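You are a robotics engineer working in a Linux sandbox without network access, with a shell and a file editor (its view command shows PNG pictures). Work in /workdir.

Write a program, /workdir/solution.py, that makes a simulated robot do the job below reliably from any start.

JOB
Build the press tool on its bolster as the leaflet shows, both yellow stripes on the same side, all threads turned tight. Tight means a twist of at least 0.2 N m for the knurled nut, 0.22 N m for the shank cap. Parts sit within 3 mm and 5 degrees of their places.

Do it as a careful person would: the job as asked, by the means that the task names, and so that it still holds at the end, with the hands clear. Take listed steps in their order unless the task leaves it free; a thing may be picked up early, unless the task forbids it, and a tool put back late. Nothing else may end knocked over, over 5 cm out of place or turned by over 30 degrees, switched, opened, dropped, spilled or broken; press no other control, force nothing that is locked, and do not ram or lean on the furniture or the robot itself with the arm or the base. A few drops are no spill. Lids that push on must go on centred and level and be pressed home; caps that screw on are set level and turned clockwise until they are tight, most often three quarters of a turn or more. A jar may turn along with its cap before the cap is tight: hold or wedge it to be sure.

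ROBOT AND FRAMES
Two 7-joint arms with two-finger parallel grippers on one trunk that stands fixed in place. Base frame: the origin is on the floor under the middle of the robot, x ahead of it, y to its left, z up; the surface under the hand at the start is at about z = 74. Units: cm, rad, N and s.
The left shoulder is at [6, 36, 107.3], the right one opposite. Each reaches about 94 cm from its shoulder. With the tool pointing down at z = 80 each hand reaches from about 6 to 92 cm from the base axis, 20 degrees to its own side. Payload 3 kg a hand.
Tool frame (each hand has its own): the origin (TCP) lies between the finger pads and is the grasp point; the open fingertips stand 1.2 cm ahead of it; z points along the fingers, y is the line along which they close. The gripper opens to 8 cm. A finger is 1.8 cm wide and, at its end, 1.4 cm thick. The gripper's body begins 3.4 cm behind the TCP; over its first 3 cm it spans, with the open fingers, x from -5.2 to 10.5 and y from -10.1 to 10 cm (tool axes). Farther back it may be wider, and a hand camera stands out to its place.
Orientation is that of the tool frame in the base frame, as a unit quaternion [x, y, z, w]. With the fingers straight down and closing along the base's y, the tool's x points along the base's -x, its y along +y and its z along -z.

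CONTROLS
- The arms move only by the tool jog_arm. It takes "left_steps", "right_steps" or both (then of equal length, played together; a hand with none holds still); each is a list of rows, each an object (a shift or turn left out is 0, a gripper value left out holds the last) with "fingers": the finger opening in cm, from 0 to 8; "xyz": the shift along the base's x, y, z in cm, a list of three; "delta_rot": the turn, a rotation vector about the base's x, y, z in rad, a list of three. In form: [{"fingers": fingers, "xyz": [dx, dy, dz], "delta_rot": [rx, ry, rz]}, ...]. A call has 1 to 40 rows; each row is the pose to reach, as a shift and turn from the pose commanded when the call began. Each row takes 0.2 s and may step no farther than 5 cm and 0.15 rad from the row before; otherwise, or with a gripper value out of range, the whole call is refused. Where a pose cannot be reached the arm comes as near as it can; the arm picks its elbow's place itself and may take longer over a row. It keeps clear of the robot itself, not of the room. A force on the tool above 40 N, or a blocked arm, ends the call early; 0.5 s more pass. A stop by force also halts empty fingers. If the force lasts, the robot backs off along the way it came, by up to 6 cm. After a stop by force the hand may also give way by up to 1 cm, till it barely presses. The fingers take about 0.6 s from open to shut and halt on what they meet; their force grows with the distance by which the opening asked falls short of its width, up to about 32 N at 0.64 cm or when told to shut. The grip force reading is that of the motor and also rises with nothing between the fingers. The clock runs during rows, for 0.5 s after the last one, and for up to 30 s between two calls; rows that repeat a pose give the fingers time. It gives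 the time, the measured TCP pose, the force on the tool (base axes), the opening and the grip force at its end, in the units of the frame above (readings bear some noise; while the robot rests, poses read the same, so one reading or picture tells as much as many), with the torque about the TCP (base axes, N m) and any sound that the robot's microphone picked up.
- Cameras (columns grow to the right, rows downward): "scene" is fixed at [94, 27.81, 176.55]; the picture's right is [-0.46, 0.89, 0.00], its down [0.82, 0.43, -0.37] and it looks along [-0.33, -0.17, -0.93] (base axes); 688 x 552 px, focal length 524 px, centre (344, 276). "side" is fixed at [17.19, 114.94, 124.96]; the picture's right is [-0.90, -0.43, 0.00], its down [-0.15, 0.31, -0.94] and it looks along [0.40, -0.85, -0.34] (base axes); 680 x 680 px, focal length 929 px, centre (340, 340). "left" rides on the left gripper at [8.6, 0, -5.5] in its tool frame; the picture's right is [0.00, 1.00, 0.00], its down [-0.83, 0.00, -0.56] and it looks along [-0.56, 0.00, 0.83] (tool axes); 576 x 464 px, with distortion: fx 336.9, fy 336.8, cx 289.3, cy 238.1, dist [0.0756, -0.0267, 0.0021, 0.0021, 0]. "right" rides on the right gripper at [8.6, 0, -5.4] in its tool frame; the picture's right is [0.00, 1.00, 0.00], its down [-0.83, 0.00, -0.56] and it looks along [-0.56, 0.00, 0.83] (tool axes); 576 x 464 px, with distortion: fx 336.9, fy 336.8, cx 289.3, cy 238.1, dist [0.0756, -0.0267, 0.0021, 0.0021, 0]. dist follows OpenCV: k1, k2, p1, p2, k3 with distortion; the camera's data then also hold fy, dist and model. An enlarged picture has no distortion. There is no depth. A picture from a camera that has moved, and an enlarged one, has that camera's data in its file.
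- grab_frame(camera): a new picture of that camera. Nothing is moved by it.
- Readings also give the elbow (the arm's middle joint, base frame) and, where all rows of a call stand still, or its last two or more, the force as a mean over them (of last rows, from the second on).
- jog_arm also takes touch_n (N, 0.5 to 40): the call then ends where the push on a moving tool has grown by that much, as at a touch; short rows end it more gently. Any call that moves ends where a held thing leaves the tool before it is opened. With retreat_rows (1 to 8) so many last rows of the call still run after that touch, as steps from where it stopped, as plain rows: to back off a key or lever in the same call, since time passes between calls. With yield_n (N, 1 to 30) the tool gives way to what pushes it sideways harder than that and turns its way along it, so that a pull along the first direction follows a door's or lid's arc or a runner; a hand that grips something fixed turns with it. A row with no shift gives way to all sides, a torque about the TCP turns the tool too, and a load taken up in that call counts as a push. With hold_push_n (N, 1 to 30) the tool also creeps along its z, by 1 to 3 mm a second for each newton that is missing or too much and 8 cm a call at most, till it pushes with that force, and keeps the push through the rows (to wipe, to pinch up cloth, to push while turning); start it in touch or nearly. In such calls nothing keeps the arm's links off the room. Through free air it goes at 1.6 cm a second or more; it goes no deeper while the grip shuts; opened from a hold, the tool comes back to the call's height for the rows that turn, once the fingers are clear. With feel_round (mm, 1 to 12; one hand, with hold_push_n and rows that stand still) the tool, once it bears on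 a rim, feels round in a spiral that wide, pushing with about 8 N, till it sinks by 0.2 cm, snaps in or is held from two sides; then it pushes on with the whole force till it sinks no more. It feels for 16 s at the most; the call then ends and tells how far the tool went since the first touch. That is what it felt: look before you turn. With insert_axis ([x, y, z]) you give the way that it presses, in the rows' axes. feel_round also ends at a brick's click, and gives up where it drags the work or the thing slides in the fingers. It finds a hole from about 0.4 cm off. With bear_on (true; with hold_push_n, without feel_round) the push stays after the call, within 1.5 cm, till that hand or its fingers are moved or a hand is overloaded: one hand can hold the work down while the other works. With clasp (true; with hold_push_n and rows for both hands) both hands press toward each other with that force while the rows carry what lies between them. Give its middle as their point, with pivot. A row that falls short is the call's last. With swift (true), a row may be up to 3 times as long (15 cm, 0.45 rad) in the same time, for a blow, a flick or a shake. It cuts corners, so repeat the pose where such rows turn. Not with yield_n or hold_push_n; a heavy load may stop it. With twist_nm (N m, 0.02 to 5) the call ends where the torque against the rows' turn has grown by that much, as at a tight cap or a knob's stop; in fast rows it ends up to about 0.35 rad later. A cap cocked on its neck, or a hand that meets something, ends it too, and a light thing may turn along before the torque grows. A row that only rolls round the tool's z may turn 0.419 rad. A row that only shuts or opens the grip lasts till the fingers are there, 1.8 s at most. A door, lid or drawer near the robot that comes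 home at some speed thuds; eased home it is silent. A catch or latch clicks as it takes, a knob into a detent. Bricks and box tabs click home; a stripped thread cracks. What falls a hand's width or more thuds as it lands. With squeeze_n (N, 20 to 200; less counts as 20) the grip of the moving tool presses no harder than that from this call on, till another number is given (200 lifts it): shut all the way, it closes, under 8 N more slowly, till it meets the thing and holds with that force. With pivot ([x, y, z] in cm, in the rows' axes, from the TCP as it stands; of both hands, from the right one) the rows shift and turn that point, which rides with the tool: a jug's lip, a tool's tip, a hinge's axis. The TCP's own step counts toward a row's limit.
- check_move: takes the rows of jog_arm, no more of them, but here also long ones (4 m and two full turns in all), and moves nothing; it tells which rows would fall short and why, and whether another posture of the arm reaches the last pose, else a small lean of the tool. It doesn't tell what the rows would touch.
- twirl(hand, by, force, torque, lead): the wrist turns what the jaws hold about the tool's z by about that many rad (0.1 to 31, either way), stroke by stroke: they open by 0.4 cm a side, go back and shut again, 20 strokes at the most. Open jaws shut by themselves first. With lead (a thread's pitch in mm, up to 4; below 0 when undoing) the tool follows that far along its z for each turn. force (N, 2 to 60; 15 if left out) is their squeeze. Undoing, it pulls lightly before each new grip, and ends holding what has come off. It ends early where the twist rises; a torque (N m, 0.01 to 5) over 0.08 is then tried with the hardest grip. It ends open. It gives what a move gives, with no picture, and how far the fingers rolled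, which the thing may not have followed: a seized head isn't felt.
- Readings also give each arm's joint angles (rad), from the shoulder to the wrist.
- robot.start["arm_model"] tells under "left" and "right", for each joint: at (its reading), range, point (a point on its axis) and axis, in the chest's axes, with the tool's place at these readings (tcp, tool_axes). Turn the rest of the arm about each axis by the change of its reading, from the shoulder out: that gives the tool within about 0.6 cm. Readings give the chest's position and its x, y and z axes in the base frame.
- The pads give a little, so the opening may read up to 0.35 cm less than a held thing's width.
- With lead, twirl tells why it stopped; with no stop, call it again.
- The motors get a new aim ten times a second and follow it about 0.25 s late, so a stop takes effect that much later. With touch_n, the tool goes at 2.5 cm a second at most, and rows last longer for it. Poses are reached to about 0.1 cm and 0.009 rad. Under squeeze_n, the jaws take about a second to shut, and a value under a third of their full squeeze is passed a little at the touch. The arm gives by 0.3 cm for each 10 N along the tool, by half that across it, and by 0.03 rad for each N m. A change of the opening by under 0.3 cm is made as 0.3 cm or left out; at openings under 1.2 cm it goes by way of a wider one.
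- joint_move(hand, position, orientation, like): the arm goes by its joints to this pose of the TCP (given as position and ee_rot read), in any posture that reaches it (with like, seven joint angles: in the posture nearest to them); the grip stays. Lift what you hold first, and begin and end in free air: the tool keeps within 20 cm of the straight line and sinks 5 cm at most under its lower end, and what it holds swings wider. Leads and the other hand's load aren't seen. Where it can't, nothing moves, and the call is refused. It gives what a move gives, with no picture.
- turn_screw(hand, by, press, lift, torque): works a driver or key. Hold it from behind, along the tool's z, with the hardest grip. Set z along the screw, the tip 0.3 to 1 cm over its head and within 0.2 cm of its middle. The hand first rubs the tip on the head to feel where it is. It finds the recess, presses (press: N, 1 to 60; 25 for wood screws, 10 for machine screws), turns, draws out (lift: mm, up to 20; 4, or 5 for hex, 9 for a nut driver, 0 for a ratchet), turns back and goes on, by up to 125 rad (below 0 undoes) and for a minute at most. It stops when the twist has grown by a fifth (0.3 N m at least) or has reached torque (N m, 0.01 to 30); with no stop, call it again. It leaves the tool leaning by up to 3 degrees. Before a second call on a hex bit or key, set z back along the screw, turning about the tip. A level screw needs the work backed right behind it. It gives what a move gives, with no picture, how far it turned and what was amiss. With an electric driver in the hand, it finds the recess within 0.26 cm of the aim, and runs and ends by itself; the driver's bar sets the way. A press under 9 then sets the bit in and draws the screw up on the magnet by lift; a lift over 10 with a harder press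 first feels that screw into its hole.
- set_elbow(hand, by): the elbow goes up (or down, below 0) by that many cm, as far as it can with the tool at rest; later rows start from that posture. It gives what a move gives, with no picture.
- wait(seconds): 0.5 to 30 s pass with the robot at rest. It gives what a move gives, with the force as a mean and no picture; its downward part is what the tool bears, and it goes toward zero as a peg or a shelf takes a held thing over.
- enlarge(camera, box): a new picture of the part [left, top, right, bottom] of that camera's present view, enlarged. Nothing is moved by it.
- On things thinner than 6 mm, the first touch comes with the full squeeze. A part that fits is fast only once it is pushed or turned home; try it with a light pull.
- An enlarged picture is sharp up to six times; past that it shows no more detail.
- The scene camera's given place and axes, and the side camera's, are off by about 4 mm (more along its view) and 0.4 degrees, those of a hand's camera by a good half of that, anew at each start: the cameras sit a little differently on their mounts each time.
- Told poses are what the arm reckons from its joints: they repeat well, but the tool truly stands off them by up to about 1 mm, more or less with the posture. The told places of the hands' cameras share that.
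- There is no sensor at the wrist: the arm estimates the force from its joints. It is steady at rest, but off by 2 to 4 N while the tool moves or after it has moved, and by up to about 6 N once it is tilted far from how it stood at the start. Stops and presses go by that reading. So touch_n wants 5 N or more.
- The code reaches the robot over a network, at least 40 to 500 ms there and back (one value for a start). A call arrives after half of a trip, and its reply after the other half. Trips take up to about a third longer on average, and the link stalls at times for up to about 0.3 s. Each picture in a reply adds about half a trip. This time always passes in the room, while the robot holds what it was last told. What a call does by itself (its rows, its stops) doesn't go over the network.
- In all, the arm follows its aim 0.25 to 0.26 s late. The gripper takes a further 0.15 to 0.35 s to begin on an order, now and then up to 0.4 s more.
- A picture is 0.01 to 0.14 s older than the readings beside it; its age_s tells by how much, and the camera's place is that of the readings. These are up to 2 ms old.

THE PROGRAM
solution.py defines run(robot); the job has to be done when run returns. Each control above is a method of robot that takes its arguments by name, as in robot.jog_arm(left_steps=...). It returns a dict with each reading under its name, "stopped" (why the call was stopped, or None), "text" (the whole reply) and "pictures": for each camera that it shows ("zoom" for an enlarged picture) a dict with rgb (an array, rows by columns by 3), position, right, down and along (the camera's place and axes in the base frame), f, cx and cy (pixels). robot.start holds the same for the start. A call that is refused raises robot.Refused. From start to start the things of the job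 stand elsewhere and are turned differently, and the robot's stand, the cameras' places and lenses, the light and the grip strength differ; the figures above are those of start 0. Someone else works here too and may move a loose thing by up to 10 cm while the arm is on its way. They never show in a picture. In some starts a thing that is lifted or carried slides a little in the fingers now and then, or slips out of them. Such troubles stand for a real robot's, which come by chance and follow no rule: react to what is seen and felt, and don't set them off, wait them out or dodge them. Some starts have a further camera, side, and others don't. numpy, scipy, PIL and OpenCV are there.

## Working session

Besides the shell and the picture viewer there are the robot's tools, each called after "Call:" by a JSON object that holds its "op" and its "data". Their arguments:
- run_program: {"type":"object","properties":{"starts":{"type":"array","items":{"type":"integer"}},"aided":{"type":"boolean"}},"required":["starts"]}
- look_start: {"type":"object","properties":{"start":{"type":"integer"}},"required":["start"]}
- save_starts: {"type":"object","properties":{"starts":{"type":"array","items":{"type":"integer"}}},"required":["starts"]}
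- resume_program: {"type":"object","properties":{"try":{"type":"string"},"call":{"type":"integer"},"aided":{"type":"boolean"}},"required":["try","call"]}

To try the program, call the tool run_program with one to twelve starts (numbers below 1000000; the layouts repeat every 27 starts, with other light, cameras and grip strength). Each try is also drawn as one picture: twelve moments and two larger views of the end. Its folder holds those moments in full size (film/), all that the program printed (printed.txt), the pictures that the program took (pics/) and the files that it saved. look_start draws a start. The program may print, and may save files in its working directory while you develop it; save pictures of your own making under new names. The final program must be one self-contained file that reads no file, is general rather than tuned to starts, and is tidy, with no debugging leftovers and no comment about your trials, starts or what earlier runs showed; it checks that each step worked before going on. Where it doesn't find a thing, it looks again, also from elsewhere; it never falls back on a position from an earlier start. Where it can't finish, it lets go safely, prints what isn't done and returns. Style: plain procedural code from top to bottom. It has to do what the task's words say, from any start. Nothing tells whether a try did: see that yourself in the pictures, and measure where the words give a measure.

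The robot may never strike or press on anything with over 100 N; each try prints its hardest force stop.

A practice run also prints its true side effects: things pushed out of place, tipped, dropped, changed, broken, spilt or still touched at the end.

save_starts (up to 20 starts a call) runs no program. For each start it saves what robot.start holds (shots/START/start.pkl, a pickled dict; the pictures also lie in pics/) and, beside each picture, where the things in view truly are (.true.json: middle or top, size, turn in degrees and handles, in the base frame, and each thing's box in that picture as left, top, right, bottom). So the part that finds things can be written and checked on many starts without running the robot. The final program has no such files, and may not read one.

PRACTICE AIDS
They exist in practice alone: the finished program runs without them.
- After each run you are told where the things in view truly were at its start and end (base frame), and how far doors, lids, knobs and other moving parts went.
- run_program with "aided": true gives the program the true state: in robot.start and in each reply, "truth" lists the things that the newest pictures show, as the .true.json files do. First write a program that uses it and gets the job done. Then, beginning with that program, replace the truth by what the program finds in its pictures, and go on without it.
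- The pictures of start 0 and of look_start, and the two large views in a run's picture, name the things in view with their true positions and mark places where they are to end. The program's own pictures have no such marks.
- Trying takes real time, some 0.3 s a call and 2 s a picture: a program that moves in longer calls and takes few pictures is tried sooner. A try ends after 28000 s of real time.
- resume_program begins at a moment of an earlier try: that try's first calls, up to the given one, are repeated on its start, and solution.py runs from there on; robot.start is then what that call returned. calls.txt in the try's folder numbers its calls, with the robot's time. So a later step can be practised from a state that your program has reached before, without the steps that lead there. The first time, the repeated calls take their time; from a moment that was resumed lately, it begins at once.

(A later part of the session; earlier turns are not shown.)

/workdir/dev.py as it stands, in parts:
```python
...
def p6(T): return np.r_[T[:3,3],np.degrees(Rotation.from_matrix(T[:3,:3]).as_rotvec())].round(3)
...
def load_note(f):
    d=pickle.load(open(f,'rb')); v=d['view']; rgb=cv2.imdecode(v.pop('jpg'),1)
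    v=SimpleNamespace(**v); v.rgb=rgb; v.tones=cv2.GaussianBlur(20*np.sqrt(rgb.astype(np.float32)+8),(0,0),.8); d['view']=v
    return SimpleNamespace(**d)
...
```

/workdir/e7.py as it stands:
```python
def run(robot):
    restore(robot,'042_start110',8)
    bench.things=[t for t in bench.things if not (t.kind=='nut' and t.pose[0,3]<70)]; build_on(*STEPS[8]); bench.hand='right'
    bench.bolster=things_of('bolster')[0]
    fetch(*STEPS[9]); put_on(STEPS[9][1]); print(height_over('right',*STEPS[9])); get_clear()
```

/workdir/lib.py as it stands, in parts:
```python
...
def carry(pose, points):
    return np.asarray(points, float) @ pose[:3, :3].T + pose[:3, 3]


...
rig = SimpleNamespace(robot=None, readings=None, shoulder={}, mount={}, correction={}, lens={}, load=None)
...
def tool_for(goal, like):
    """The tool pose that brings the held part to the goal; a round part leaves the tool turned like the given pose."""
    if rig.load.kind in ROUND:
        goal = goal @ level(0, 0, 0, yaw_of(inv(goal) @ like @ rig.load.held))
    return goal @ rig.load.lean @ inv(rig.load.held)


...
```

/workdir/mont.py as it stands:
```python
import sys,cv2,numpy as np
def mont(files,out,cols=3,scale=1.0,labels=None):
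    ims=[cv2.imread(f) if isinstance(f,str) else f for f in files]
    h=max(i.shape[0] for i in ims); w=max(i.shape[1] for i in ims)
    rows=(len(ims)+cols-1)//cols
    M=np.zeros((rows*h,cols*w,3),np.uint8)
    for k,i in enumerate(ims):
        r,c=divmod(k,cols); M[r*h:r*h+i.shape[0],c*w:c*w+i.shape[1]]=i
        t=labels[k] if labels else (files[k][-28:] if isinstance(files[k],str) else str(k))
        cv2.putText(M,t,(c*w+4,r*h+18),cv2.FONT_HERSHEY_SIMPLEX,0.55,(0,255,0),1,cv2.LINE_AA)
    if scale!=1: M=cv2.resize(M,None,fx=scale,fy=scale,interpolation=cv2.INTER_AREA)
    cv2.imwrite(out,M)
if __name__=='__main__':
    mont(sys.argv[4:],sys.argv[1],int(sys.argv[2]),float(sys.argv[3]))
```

Call:
{"op": "resume_program", "data": {"try": "042_start110", "call": 491, "aided": true}}

```text
start 110: the program crashed; ended at 754 s after 18 calls; force stops 0; side effects: none; picture: runs/044_start110/film.png
truly, at the start (base frame, cm): die set bolster middle [54.3, 0.5, 77.5], turned 122.0 degrees; guide pillar middle [81.6, 32.4, 80.5], turned -88.0 degrees; dowel pin middle [81.9, 23.6, 77.1], turned -88.0 degrees; strip guide middle [67.2, 7.4, 74.4], turned 26.0 degrees; urethane spring middle [80.4, 0.7, 76.5], turned 62.0 degrees; guide pillar middle [81.8, 27.9, 80.5], turned -88.0 degrees; dowel pin middle [82.1, 20.0, 77.1], turned -88.0 degrees; strip guide middle [72.7, 37.7, 74.4], turned 33.0 degrees; urethane spring middle [50.2, -24.7, 76.5], turned -44.0 degrees; die plate middle [69.1, 16.7, 74.7], turned 109.0 degrees; stripper plate middle [59.1, -21.6, 74.5], turned 65.0 degrees; punch plate middle [78.1, -13.2, 75.4], turned -57.0 degrees; small die button middle [64.3, 38.6, 74.7], turned -28.0 degrees; thin punch middle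 [82.2, 16.5, 78.7], turned -88.0 degrees; large die button middle [81.7, 39.3, 74.7], turned -155.0 degrees; thick punch middle [82.4, 12.5, 78.7], turned -88.0 degrees
truly, at the end (base frame, cm): die set bolster middle [54.3, 0.4, 77.5], turned 121.0 degrees; guide pillar middle [81.6, 32.5, 80.5], turned -88.0 degrees; urethane spring middle [80.4, 0.7, 76.5], turned 62.0 degrees; guide pillar middle [81.8, 28.0, 80.5], turned -88.0 degrees; strip guide middle [52.9, 2.7, 78.2], turned 122.0 degrees; urethane spring middle [50.2, -24.7, 76.5], turned -44.0 degrees; die plate middle [54.3, 0.4, 77.1], turned 122.0 degrees; stripper plate middle [54.3, 0.4, 79.1], turned 122.0 degrees; punch plate middle [78.1, -13.2, 75.4], turned -57.0 degrees; thin punch middle [82.2, 16.5, 78.7], turned -88.0 degrees; thick punch middle [82.4, 12.5, 78.7], turned -88.0 degrees; knurled nut middle [55.2, -2.2, 80.4], turned -121.0 degrees; knurled nut middle [66.9, 3.7, 74.8], turned 146.0 degrees; shank cap middle [78.9, -32.8, 76.7], turned 53.0 degrees; pin stand middle [82.0, 22.5, 75.3], turned -88.0 degrees; leaflet middle [98.6, 4.3, 87.3], turned -88.0 degrees
Traceback (most recent call last):
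  File "solution.py", line 1489, in run
    fetch(*STEPS[9]); put_on(STEPS[9][1]); print(height_over('right',*STEPS[9])); get_clear()
    ~~~~~^^^^^^^^^^^
  File "solution.py", line 1358, in fetch
    set_down(rig.load.put @ inv(rig.load.lean @ rig.load.grip), rig.load.put)
    ~~~~~~~~^^^^^^^^^^^^^^^^^^^^^^^^^^^^^^^^^^^^^^^^^^^^^^^^^^^^^^^^^^^^^^^^^
  File "solution.py", line 1250, in set_down
    lower(goal, like, entry, 5)
    ~~~~~^^^^^^^^^^^^^^^^^^^^^^
  File "solution.py", line 1226, in lower
    line_up(hand, raised(tool, entry + 0.5), carry(held, [(side * reach, 0, 0) for side in SIDES]))
    ~~~~~~~^^^^^^^^^^^^^^^^^^^^^^^^^^^^^^^^^^^^^^^^^^^^^^^^^^^^^^^^^^^^^^^^^^^^^^^^^^^^^^^^^^^^^^^^
  File "solution.py", line 1174, in line_up
    go(hand, goal, stride=1.0)
    ~~^^^^^^^^^^^^^^^^^^^^^^^^
  File "solution.py", line 509, in go
    check(not stopped, stopped)
    ~~~~~^^^^^^^^^^^^^^^^^^^^^^
  File "solution.py", line 424, in check
    raise Trouble(trouble)
<run_path>.Trouble: stopped in row 2 (right hand): the held thing left the tool; the commanded pose is now the measured one
```

```bash
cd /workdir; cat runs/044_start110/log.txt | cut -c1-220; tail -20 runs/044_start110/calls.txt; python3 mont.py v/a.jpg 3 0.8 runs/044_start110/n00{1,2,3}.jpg
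```

```text
   ways [np.float64(0.59), np.float64(0.73)]
[1] sight nut [ 83.65 -41.98  75.57 180.  ] d [ -0.08  -0.14   1.67   0.   180.    -0.  ] q 0.73 rt 5
   ways [np.float64(0.68), np.float64(0.53)]
[2] sight nut [  83.67  -41.92   75.59 -180.  ] d [0.02 0.06 0.03 0.   0.   0.  ] q 0.68 rt 18
== take nut right tilt 27 cost 8.1 fallen, put tilt 46
[3] sight nut [  83.62  -41.96   75.7  -180.  ] d [-0.04 -0.04  0.1  -0.    0.   -0.  ] q 0.60 rt 26
gripped nut 0.05 r t 742.5 p [83.59, -42.01, 75.6] F [1.1, 0.6, -0.6] Tz 0.15 w 2.41 25.9 | 
[4] held nut [ 68.63   3.68  79.41 -71.74] d [ 0.19  0.   -0.04 -0.03  3.17  0.23] q 0.60 rt 42
490 714.6 s enlarge
491 715.1 s enlarge
492 716.1 s joint_move
493 717.3 s jog_arm
494 720.7 s jog_arm
495 720.8 s enlarge
496 728.8 s joint_move
497 730.4 s jog_arm
498 730.4 s enlarge
499 734.0 s jog_arm
500 739.3 s jog_arm
501 739.4 s enlarge
502 741.3 s jog_arm
503 742.5 s jog_arm
504 744.3 s jog_arm
505 746.1 s jog_arm
506 750.7 s jog_arm
507 752.2 s jog_arm
508 752.3 s enlarge
509 753.9 s jog_arm
```

View /workdir/v/a.jpg

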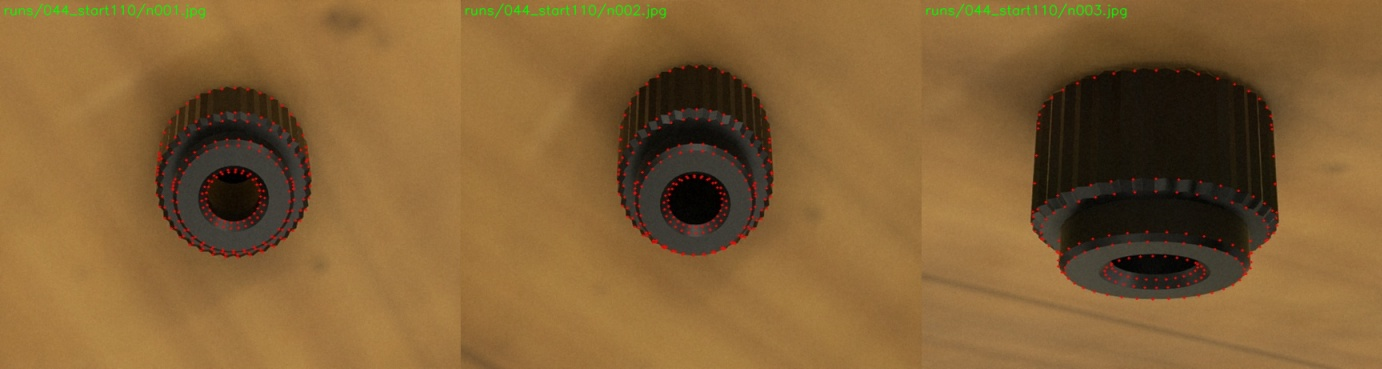

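```bash
cd /workdir && ls runs/044_start110/film; python3 mont.py v/a.jpg 3 0.9 runs/044_start110/n004.jpg $(ls runs/044_start110/film/* | tail -4); python3 - <<'EOF'
from dev import *
d=load_note('runs/044_start110/n004.pkl'); L=d.load
print(d.readings['right_position'],d.readings['right_gripper_width'],d.readings['right_grasp_force'],d.readings['right_contact_force'],d.readings['right_joint angles'])
print(p6(L.put),p6(d.view.tool)); print(p6(L.gripped)); held=inv(d.view.tool)@d.pose; print(p6(held))
goal=L.put@inv(L.lean@L.grip); print(p6(goal)); rig.load=L; L.held=held; print(p6(tool_for(goal,L.put)))
print(carry(L.gripped,(0,0,1.05)))
EOF
```

```text
00_715s.png
01_715s.png
02_715s.png
03_752s.png
04_752s.png
05_752s.png
06_752s.png
07_752s.png
08_752s.png
09_754s.png
10_754s.png
11_754s.png
[68.54, 3.71, 79.56] 2.4 25.5 [3.4, 1.0, 0.4] [1.297, 1.182, -0.923, 1.735, -0.623, -0.188, -1.403]
[ 68.57    3.899  75.583 161.754 -14.152  68.213] [  68.562    3.677   79.508 -160.399    0.231  -75.237]
[-0.126 -0.    -0.056  9.327 25.856 39.433]
[-0.032  0.004  0.114  8.3   22.782 39.58 ]
[ 68.      4.     75.139 122.049 -10.678 122.049]
[  68.311    3.625   75.567 -157.863    0.664  -79.488]
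[0.349 0.002 0.88 ]
```

View /workdir/v/a.jpg

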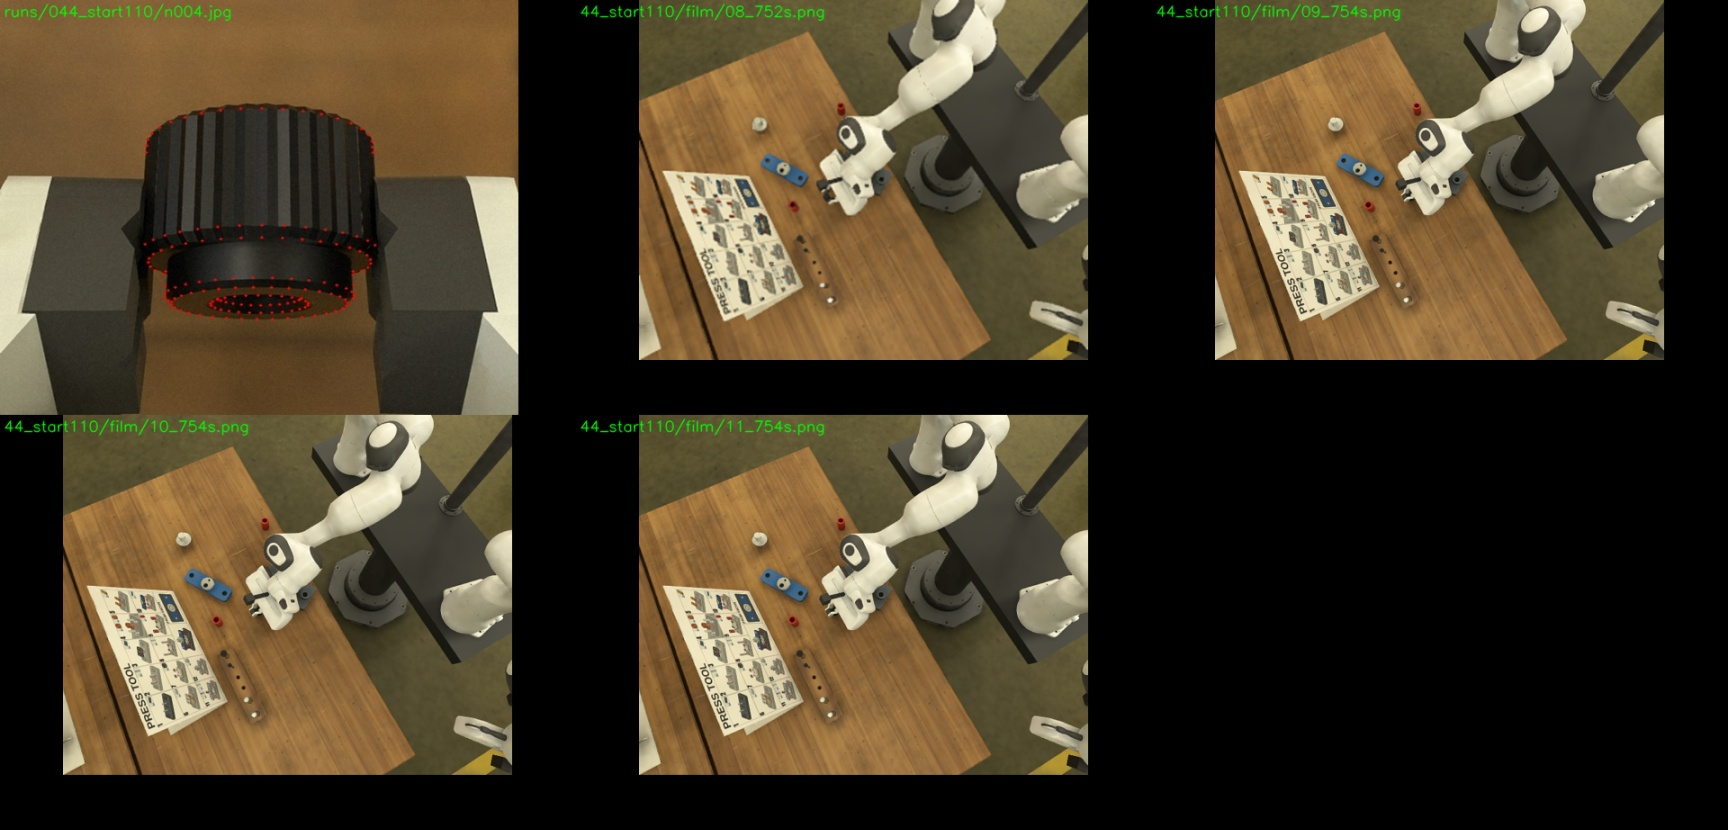

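```bash
cd /workdir; wc -l src/*; cat build.py
```

```text
  240 src/1_shapes.py
  165 src/2_fit.py
  118 src/3_arm.py
   46 src/4_look.py
  183 src/5_survey.py
  229 src/6_plan.py
  350 src/7_handle.py
  118 src/8_job.py
 1449 total
import glob,sys,re
src=''.join(open(f).read() for f in sorted(glob.glob('/workdir/src/[0-9]*.py')))
dbg=open('/workdir/dbg.py').read()
i=src.rindex('\n\n# ------',0,src.index('def turn('))
open('/workdir/lib.py','w').write(src+'\n\n'+dbg)
if len(sys.argv)>1:
    if sys.argv[1]=='final': out=''.join(l for l in src.splitlines(True) if not l.rstrip().endswith('#D'))
    else: out=src+'\n\n'+dbg+''.join('\n\n'+open(f).read() for f in sys.argv[1:] if f!='debug')
    open('/workdir/solution.py','w').write(out)
```

```bash
cd /workdir; cat src/6_plan.py
```

```text
# ---------------------------------------------------------------- planning grips

# For each kind: the TCP's height over the part's foot, and the widths at which the fingers can take it,
# by the turn of the tool against the part.
GRIPS = {
    "dowel": (4.0, {0: 1.0}), "die plate": (1.32, {0: 5.6, np.pi: 5.6}),
    "large button": (1.8, {0: 2.2}), "small button": (1.8, {0: 1.4}),
    "guide": (1.3, {0: 5.6, np.pi: 5.6, np.pi / 2: 2.2, -np.pi / 2: 2.2}),
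    "stripper": (1.3, {0: 5.6, np.pi: 5.6}), "nut": (1.6, {0: 2.45}), "pillar": (10.3, {0: 1.6}),
    "spring": (5.3, {0: 2.8}), "punch plate": (1.35, {0: 5.2, np.pi: 5.2}),
    "thick punch": (7.8, {0: 1.9}), "thin punch": (7.8, {0: 1.2}), "cap": (4.6, {0: 2.5}),
}
TILTS = np.radians([0, 6, -6, 12, -12, 18, -18, 23, -23, -27, -31, -36])
YAWS = np.arange(36) * np.pi / 18
TIP, PAD_HALF = 1.2, 0.88
WRIST_BEHIND, WRIST_ASIDE, ARM_LENGTH = 20.7, 8.8, 71.94
PLAY = 0.6


def box_points(xs, ys, zs):
    """Points on the surface of a box."""
    points = grid(*[np.linspace(low, high, int(np.ceil((high - low) / step)) + 1)
                    for (low, high), step in ((xs, 0.6), (ys, 0.6), (zs, 1.5))])
    return points[((points == points.min(0)) | (points == points.max(0))).any(1)]


HAND_POINTS = np.vstack([
    box_points((-1.8, 1.8), (-10.1, 10.1), (-8.5, -3.4)), box_points((-2.9, 2.9), (-10.1, 10.1), (-10, -8.5)),
    box_points((-5.2, -1.8), (-1.8, 1.8), (-9, -4.5)), box_points((4.5, 7.3), (-1.0, 1.0), (-8.5, -7.0)),
    box_points((7.3, 10.6), (-1.7, 1.7), (-7.7, -4.5))])
FINGER_POINTS = np.vstack([box_points((-0.9, 0.9), (0, 1.45), (-0.6, TIP)), box_points((-1.05, 1.05), (0.8, 2.7), (-3.4, -1.2))])


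def open_for(width):
    return min(8.0, width + 2 * PLAY)


def wrist_of(hand, pose):
    """Where the middle of the wrist is when the tool has this pose."""
    hub = carry(pose, (0, 0, -WRIST_BEHIND))
    toward = rig.shoulder[hand] - hub
    toward -= pose[:3, 2] * (toward @ pose[:3, 2])
    return hub + WRIST_ASIDE * toward / norm(toward)


def strain(hand, pose):
    """How near the arm is to its limits in this pose; infinite if it is beyond them."""
    spare = ARM_LENGTH - norm(wrist_of(hand, pose) - rig.shoulder[hand])
    roll = abs(lean_and_yaw(hand, pose)[1] - bearing(hand, pose[:3, 3]) + SIDE_OF[hand] * ROLL_MIDDLE)
    if spare < 0.35 or roll > 2.7:
        return np.inf
    return 0.5 * max(0, 2.5 - spare) ** 2 + 4 * max(0, roll - 1.8) ** 2 + 0.03 * roll


def room_for(points, radii, things):
    """The least gap between spheres and the things, taken as solid down to the table."""
    gap = np.inf
    for thing in things:
        local = carry(inv(thing.pose), points)
        near = (local[:, 2] - radii < HEIGHT[thing.kind] + 2) & (norm(local[:, :2], axis=1) - radii < RADIUS[thing.kind] + 2)
        for piece in SHAPES[thing.kind] if near.any() else ():
            if piece[0] != "bore":
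                side, over = outside_outline(piece, local[near]), np.maximum(local[near, 2] - piece[7], -2 - local[near, 2])
                distance = np.hypot(np.maximum(side, 0), np.maximum(over, 0)) + np.minimum(np.maximum(side, over), 0)
                gap = min(gap, (distance - radii[near]).min())
    return gap


def cost_of(hand, pose, opening, things):
    """How awkward and cramped the tool pose is; infinite if it is out of reach or meets something."""
    cost = strain(hand, pose) + strain(hand, raised(pose, 14)) / 4
    if cost == np.inf:
        return cost
    fingers = carry(pose, np.vstack([(FINGER_POINTS + (0, opening / 2, 0)) * (1, side, 1) for side in SIDES]))
    if room_for(fingers + (0, 0, 0.25), np.zeros(len(fingers)), things) < 0.2:
        return np.inf
    wrist = wrist_of(hand, pose)
    forearm = (rig.shoulder[hand] - wrist) / norm(rig.shoulder[hand] - wrist)
    links = np.vstack([carry(pose, [(0, 0, -z) for z in (14.5, 18, 22)]), wrist + np.outer([0, 5, 10], forearm)])
    points = np.vstack([fingers + (0, 0, 1.2), carry(pose, HAND_POINTS), links])
    radii = np.r_[np.zeros(len(points) - 6), 5.0, 5.5, 5.5, 6.0, 6.0, 6.0]
    gap = min(room_for(points, radii, things), (points[:, 2] - radii).min() - bench.height)
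    return cost + 3 * max(0, 1.2 - gap) ** 2 if gap > 0.2 else np.inf


def tips_below(tool):
    """How far the lowest corner of the fingertips is below the TCP."""
    return -TIP * tool[2, 2] + PAD_HALF * abs(tool[2, 0])


def way_of(grip, width, cost, skew=0.0, rest=np.eye(4), lean=np.eye(4)):
    """A way to carry a part. grip is the tool's pose in the part's frame, width what the fingers meet, and skew the
    angle by which they turn the part as they close. rest is the pose against its goal in which the part ends up,
    and lean the pose against that one in which it is let go."""
    return SimpleNamespace(grip=grip, width=width, cost=cost, skew=skew, rest=rest, lean=lean)


def grips_of(kind, tilt, rough=False):
    """The ways to hold a standing part with that tilt. Rough grips, askew or with the fingers wide open,
    only do for setting it down elsewhere."""
    height, widths = GRIPS[kind]
    if height < 2:
        height += tips_below(hand_pose((0, 0, 0), 0, tilt)) - TIP
    ways = [(yaw, width, 0, 0) for yaw, width in widths.items()]
    if rough and kind not in ROUND:
        ways += [(yaw, width / np.cos(skew) + 2 * PAD_HALF * np.tan(abs(skew)), skew, 18 * abs(skew))
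                 for yaw, width in widths.items() for skew in (-0.44, -0.22, 0.22, 0.44)]
        ways += [(np.pi / 2 * side, 7.6, 0, 3) for side in SIDES if kind in ("die plate", "stripper")]
    return [way_of(hand_pose((0, 0, height), yaw, tilt), width, cost + 12 * abs(tilt), skew) for yaw, width, skew, cost in ways]


def rightings_of(kind, pose):
    """The ways to tip a fallen part a quarter turn toward upright: the hand meets it leaning over one end, and swings
    till it is near enough to drop onto the other. Failing those, it is only laid down where there is more room."""
    toward = pose[:2, 2 if is_sideways(pose) else 0]
    heading = turn((0, 0, np.arctan2(toward[1], toward[0])))
    half_length, half_width, depth = extents_of(kind, heading.T @ pose[:3, :3])
    width = GRIPS[kind][1][0] if kind in ROUND else 2 * half_width
    lying = frame((half_length, 0, depth)) @ inv(frame(middle_of(kind, pose), heading)) @ pose
    tipping = np.arctan2(depth, half_length)
    ways = []
    for angle, short, cost in ((np.pi / 2, 0, 0), (np.pi / 2, tipping / 4, 1), (np.pi / 2, tipping / 2, 2), (0, 0, 30)):
        end = nudge([0, 0, 0, 0, -angle, 0]) @ lying
        rest = np.eye(4) if is_upright(end) else frame((0, 0, end[2, 3]), end[:3, :3])
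        for yaw, tilt in grid([0, np.pi], [*TILTS, *np.radians([-41, -46, -50, 27])]):
            tool = hand_pose((max(half_length, 2 * half_length - 1.2), 0, 0), yaw, tilt)
            tool = raised(tool, max(depth, 2 * depth - 2.4, tips_below(tool) + 0.1))
            swing = nudge([0, 0, 0, 0, short - angle, 0])
            swing = raised(swing, max(0, tips_below(swing @ tool) + 0.1 - (swing @ tool)[2, 3]))
            last_tilt = np.arccos(np.clip(-(swing @ tool)[2, 2], -1, 1))
            if last_tilt < 0.95 and width < 7.7:
                ways.append(way_of(inv(lying) @ tool, width, cost + 6 * (tilt ** 2 + last_tilt ** 2), 0, rest, inv(end) @ swing @ lying))
    return ways


def ways_to_carry(kind, pose, rough):
    if is_upright(pose):
        return [way for tilt in TILTS for way in grips_of(kind, tilt, rough)]
    return rightings_of(kind, pose) if rough else []


def best_turn(hand, kind, pose, grip, width, things):
    """The cheapest tool pose for a grip on a part, and its cost. A round one that stands may be met from any side."""
    poses = [pose @ level(0, 0, 0, yaw) @ grip for yaw in (YAWS if kind in ROUND and not is_sideways(pose) else [0])]
    costs = [cost_of(hand, tool, open_for(width), things) for tool in poses]
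    return min(costs), poses[int(np.argmin(costs))]


def plan_carry(kind, start, goal, things, hands=HANDS):
    """The best way for one hand to take a part from the start to the goal, or None."""
    best = None
    for way in sorted(ways_to_carry(kind, start, goal[2, 3] < bench.height + 0.4), key=lambda way: way.cost):
        if best and way.cost >= best.total:
            break
        for hand in hands:
            take_cost, take = best_turn(hand, kind, start @ level(0, 0, 0, way.skew), way.grip, way.width, things)
            if take_cost < np.inf:
                put_cost, put = best_turn(hand, kind, goal, way.rest @ way.lean @ way.grip, way.width, things)
                total = way.cost + take_cost + put_cost
                if total < (best.total if best else np.inf):
                    best = SimpleNamespace(hand=hand, take=take, put=put, goal=goal, total=total, **vars(way))
    return best


def free_spots(kind, things):
    """A few places on the table, well apart, where a part can be set down; the roomiest first."""
    spots = grid(np.arange(54, 75, 2.0), np.arange(-40, 41, 2.0), [bench.height])
    gaps = np.min([outside_outline(piece, carry(inv(thing.pose), spots)) - 0.3 * piece[7]
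                   for thing in things for piece in SHAPES[thing.kind]], 0) - RADIUS[kind]
    merit = np.where(gaps > 0.8, np.minimum(gaps, 7) - 0.04 * np.abs(spots[:, 1]), -np.inf)
    chosen = []
    while len(chosen) < 8 and merit.max() > -np.inf:
        chosen.append(spots[merit.argmax()])
        merit[norm(spots - chosen[-1], axis=1) < 7] = -np.inf
    return chosen


def plan_stopover(kind, start, goal, things):
    """A carry to a free place on the table from which the part can go on to the goal, or None."""
    if not any(best_turn(hand, kind, start @ level(0, 0, 0, way.skew), way.grip, way.width, things)[0] < np.inf
               for way in ways_to_carry(kind, start, True) for hand in HANDS):
        return None
    best, least = None, np.inf
    for rank, spot in enumerate(free_spots(kind, bench.things)):
        for yaw in YAWS[:1] if kind in ROUND else YAWS[::4]:
            onward = plan_carry(kind, level(*spot, yaw), goal, things)
            there = onward and plan_carry(kind, start, level(*spot, yaw), things)
            if there and there.total + 2 * onward.total + 0.5 * rank < least:
                best, least = there, there.total + 2 * onward.total + 0.5 * rank
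        if least < 30 and rank >= 2:
            break
    return best


def plan_press(kind, pose, things):
    """The hand and the tool pose at which the shut fingertips bear on the middle of a part's top."""
    options = []
    for tilt in TILTS:
        touch = hand_pose((0, 0, HEIGHT[kind]), 0, tilt) @ frame((-PAD_HALF * np.sign(tilt), 0, -TIP))
        for hand in HANDS:
            for yaw in YAWS:
                tool = pose @ level(0, 0, 0, yaw) @ touch
                options.append((cost_of(hand, tool, 0, things) + 12 * abs(tilt) + (hand != bench.hand), hand, tool))
        cost, hand, tool = min(options, key=lambda option: option[0])
        if cost < 12 * abs(tilt) + 2:
            break
    check(cost < np.inf, f"no hand can press on the {kind}")
    return hand, tool


def plan_strokes(kind, pose, things):
    """The hand, its first pose and the clockwise stroke with which a threaded part is best turned."""
    options = []
    for tilt in TILTS:
        way = grips_of(kind, tilt)[0]
        for hand in HANDS:
            tools = [pose @ level(0, 0, 0, yaw) @ way.grip for yaw in YAWS]
            costs = np.array([cost_of(hand, tool, open_for(way.width), things) for tool in tools])
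            for count in (17, 13, 10, 7, 5):
                worst = np.max([np.roll(costs, shift) for shift in range(count + 1)], 0)
                cost = worst.min() + 12 * abs(tilt) + 30 / count + (hand != bench.hand)
                options.append((cost, hand, tools[worst.argmin()], count * YAWS[1]))
        cost, hand, tool, stroke = min(options, key=lambda option: option[0])
        if cost < 12 * abs(tilt) + 4:
            break
    check(cost < np.inf, f"no hand can turn the {kind}")
    return hand, tool, stroke
```

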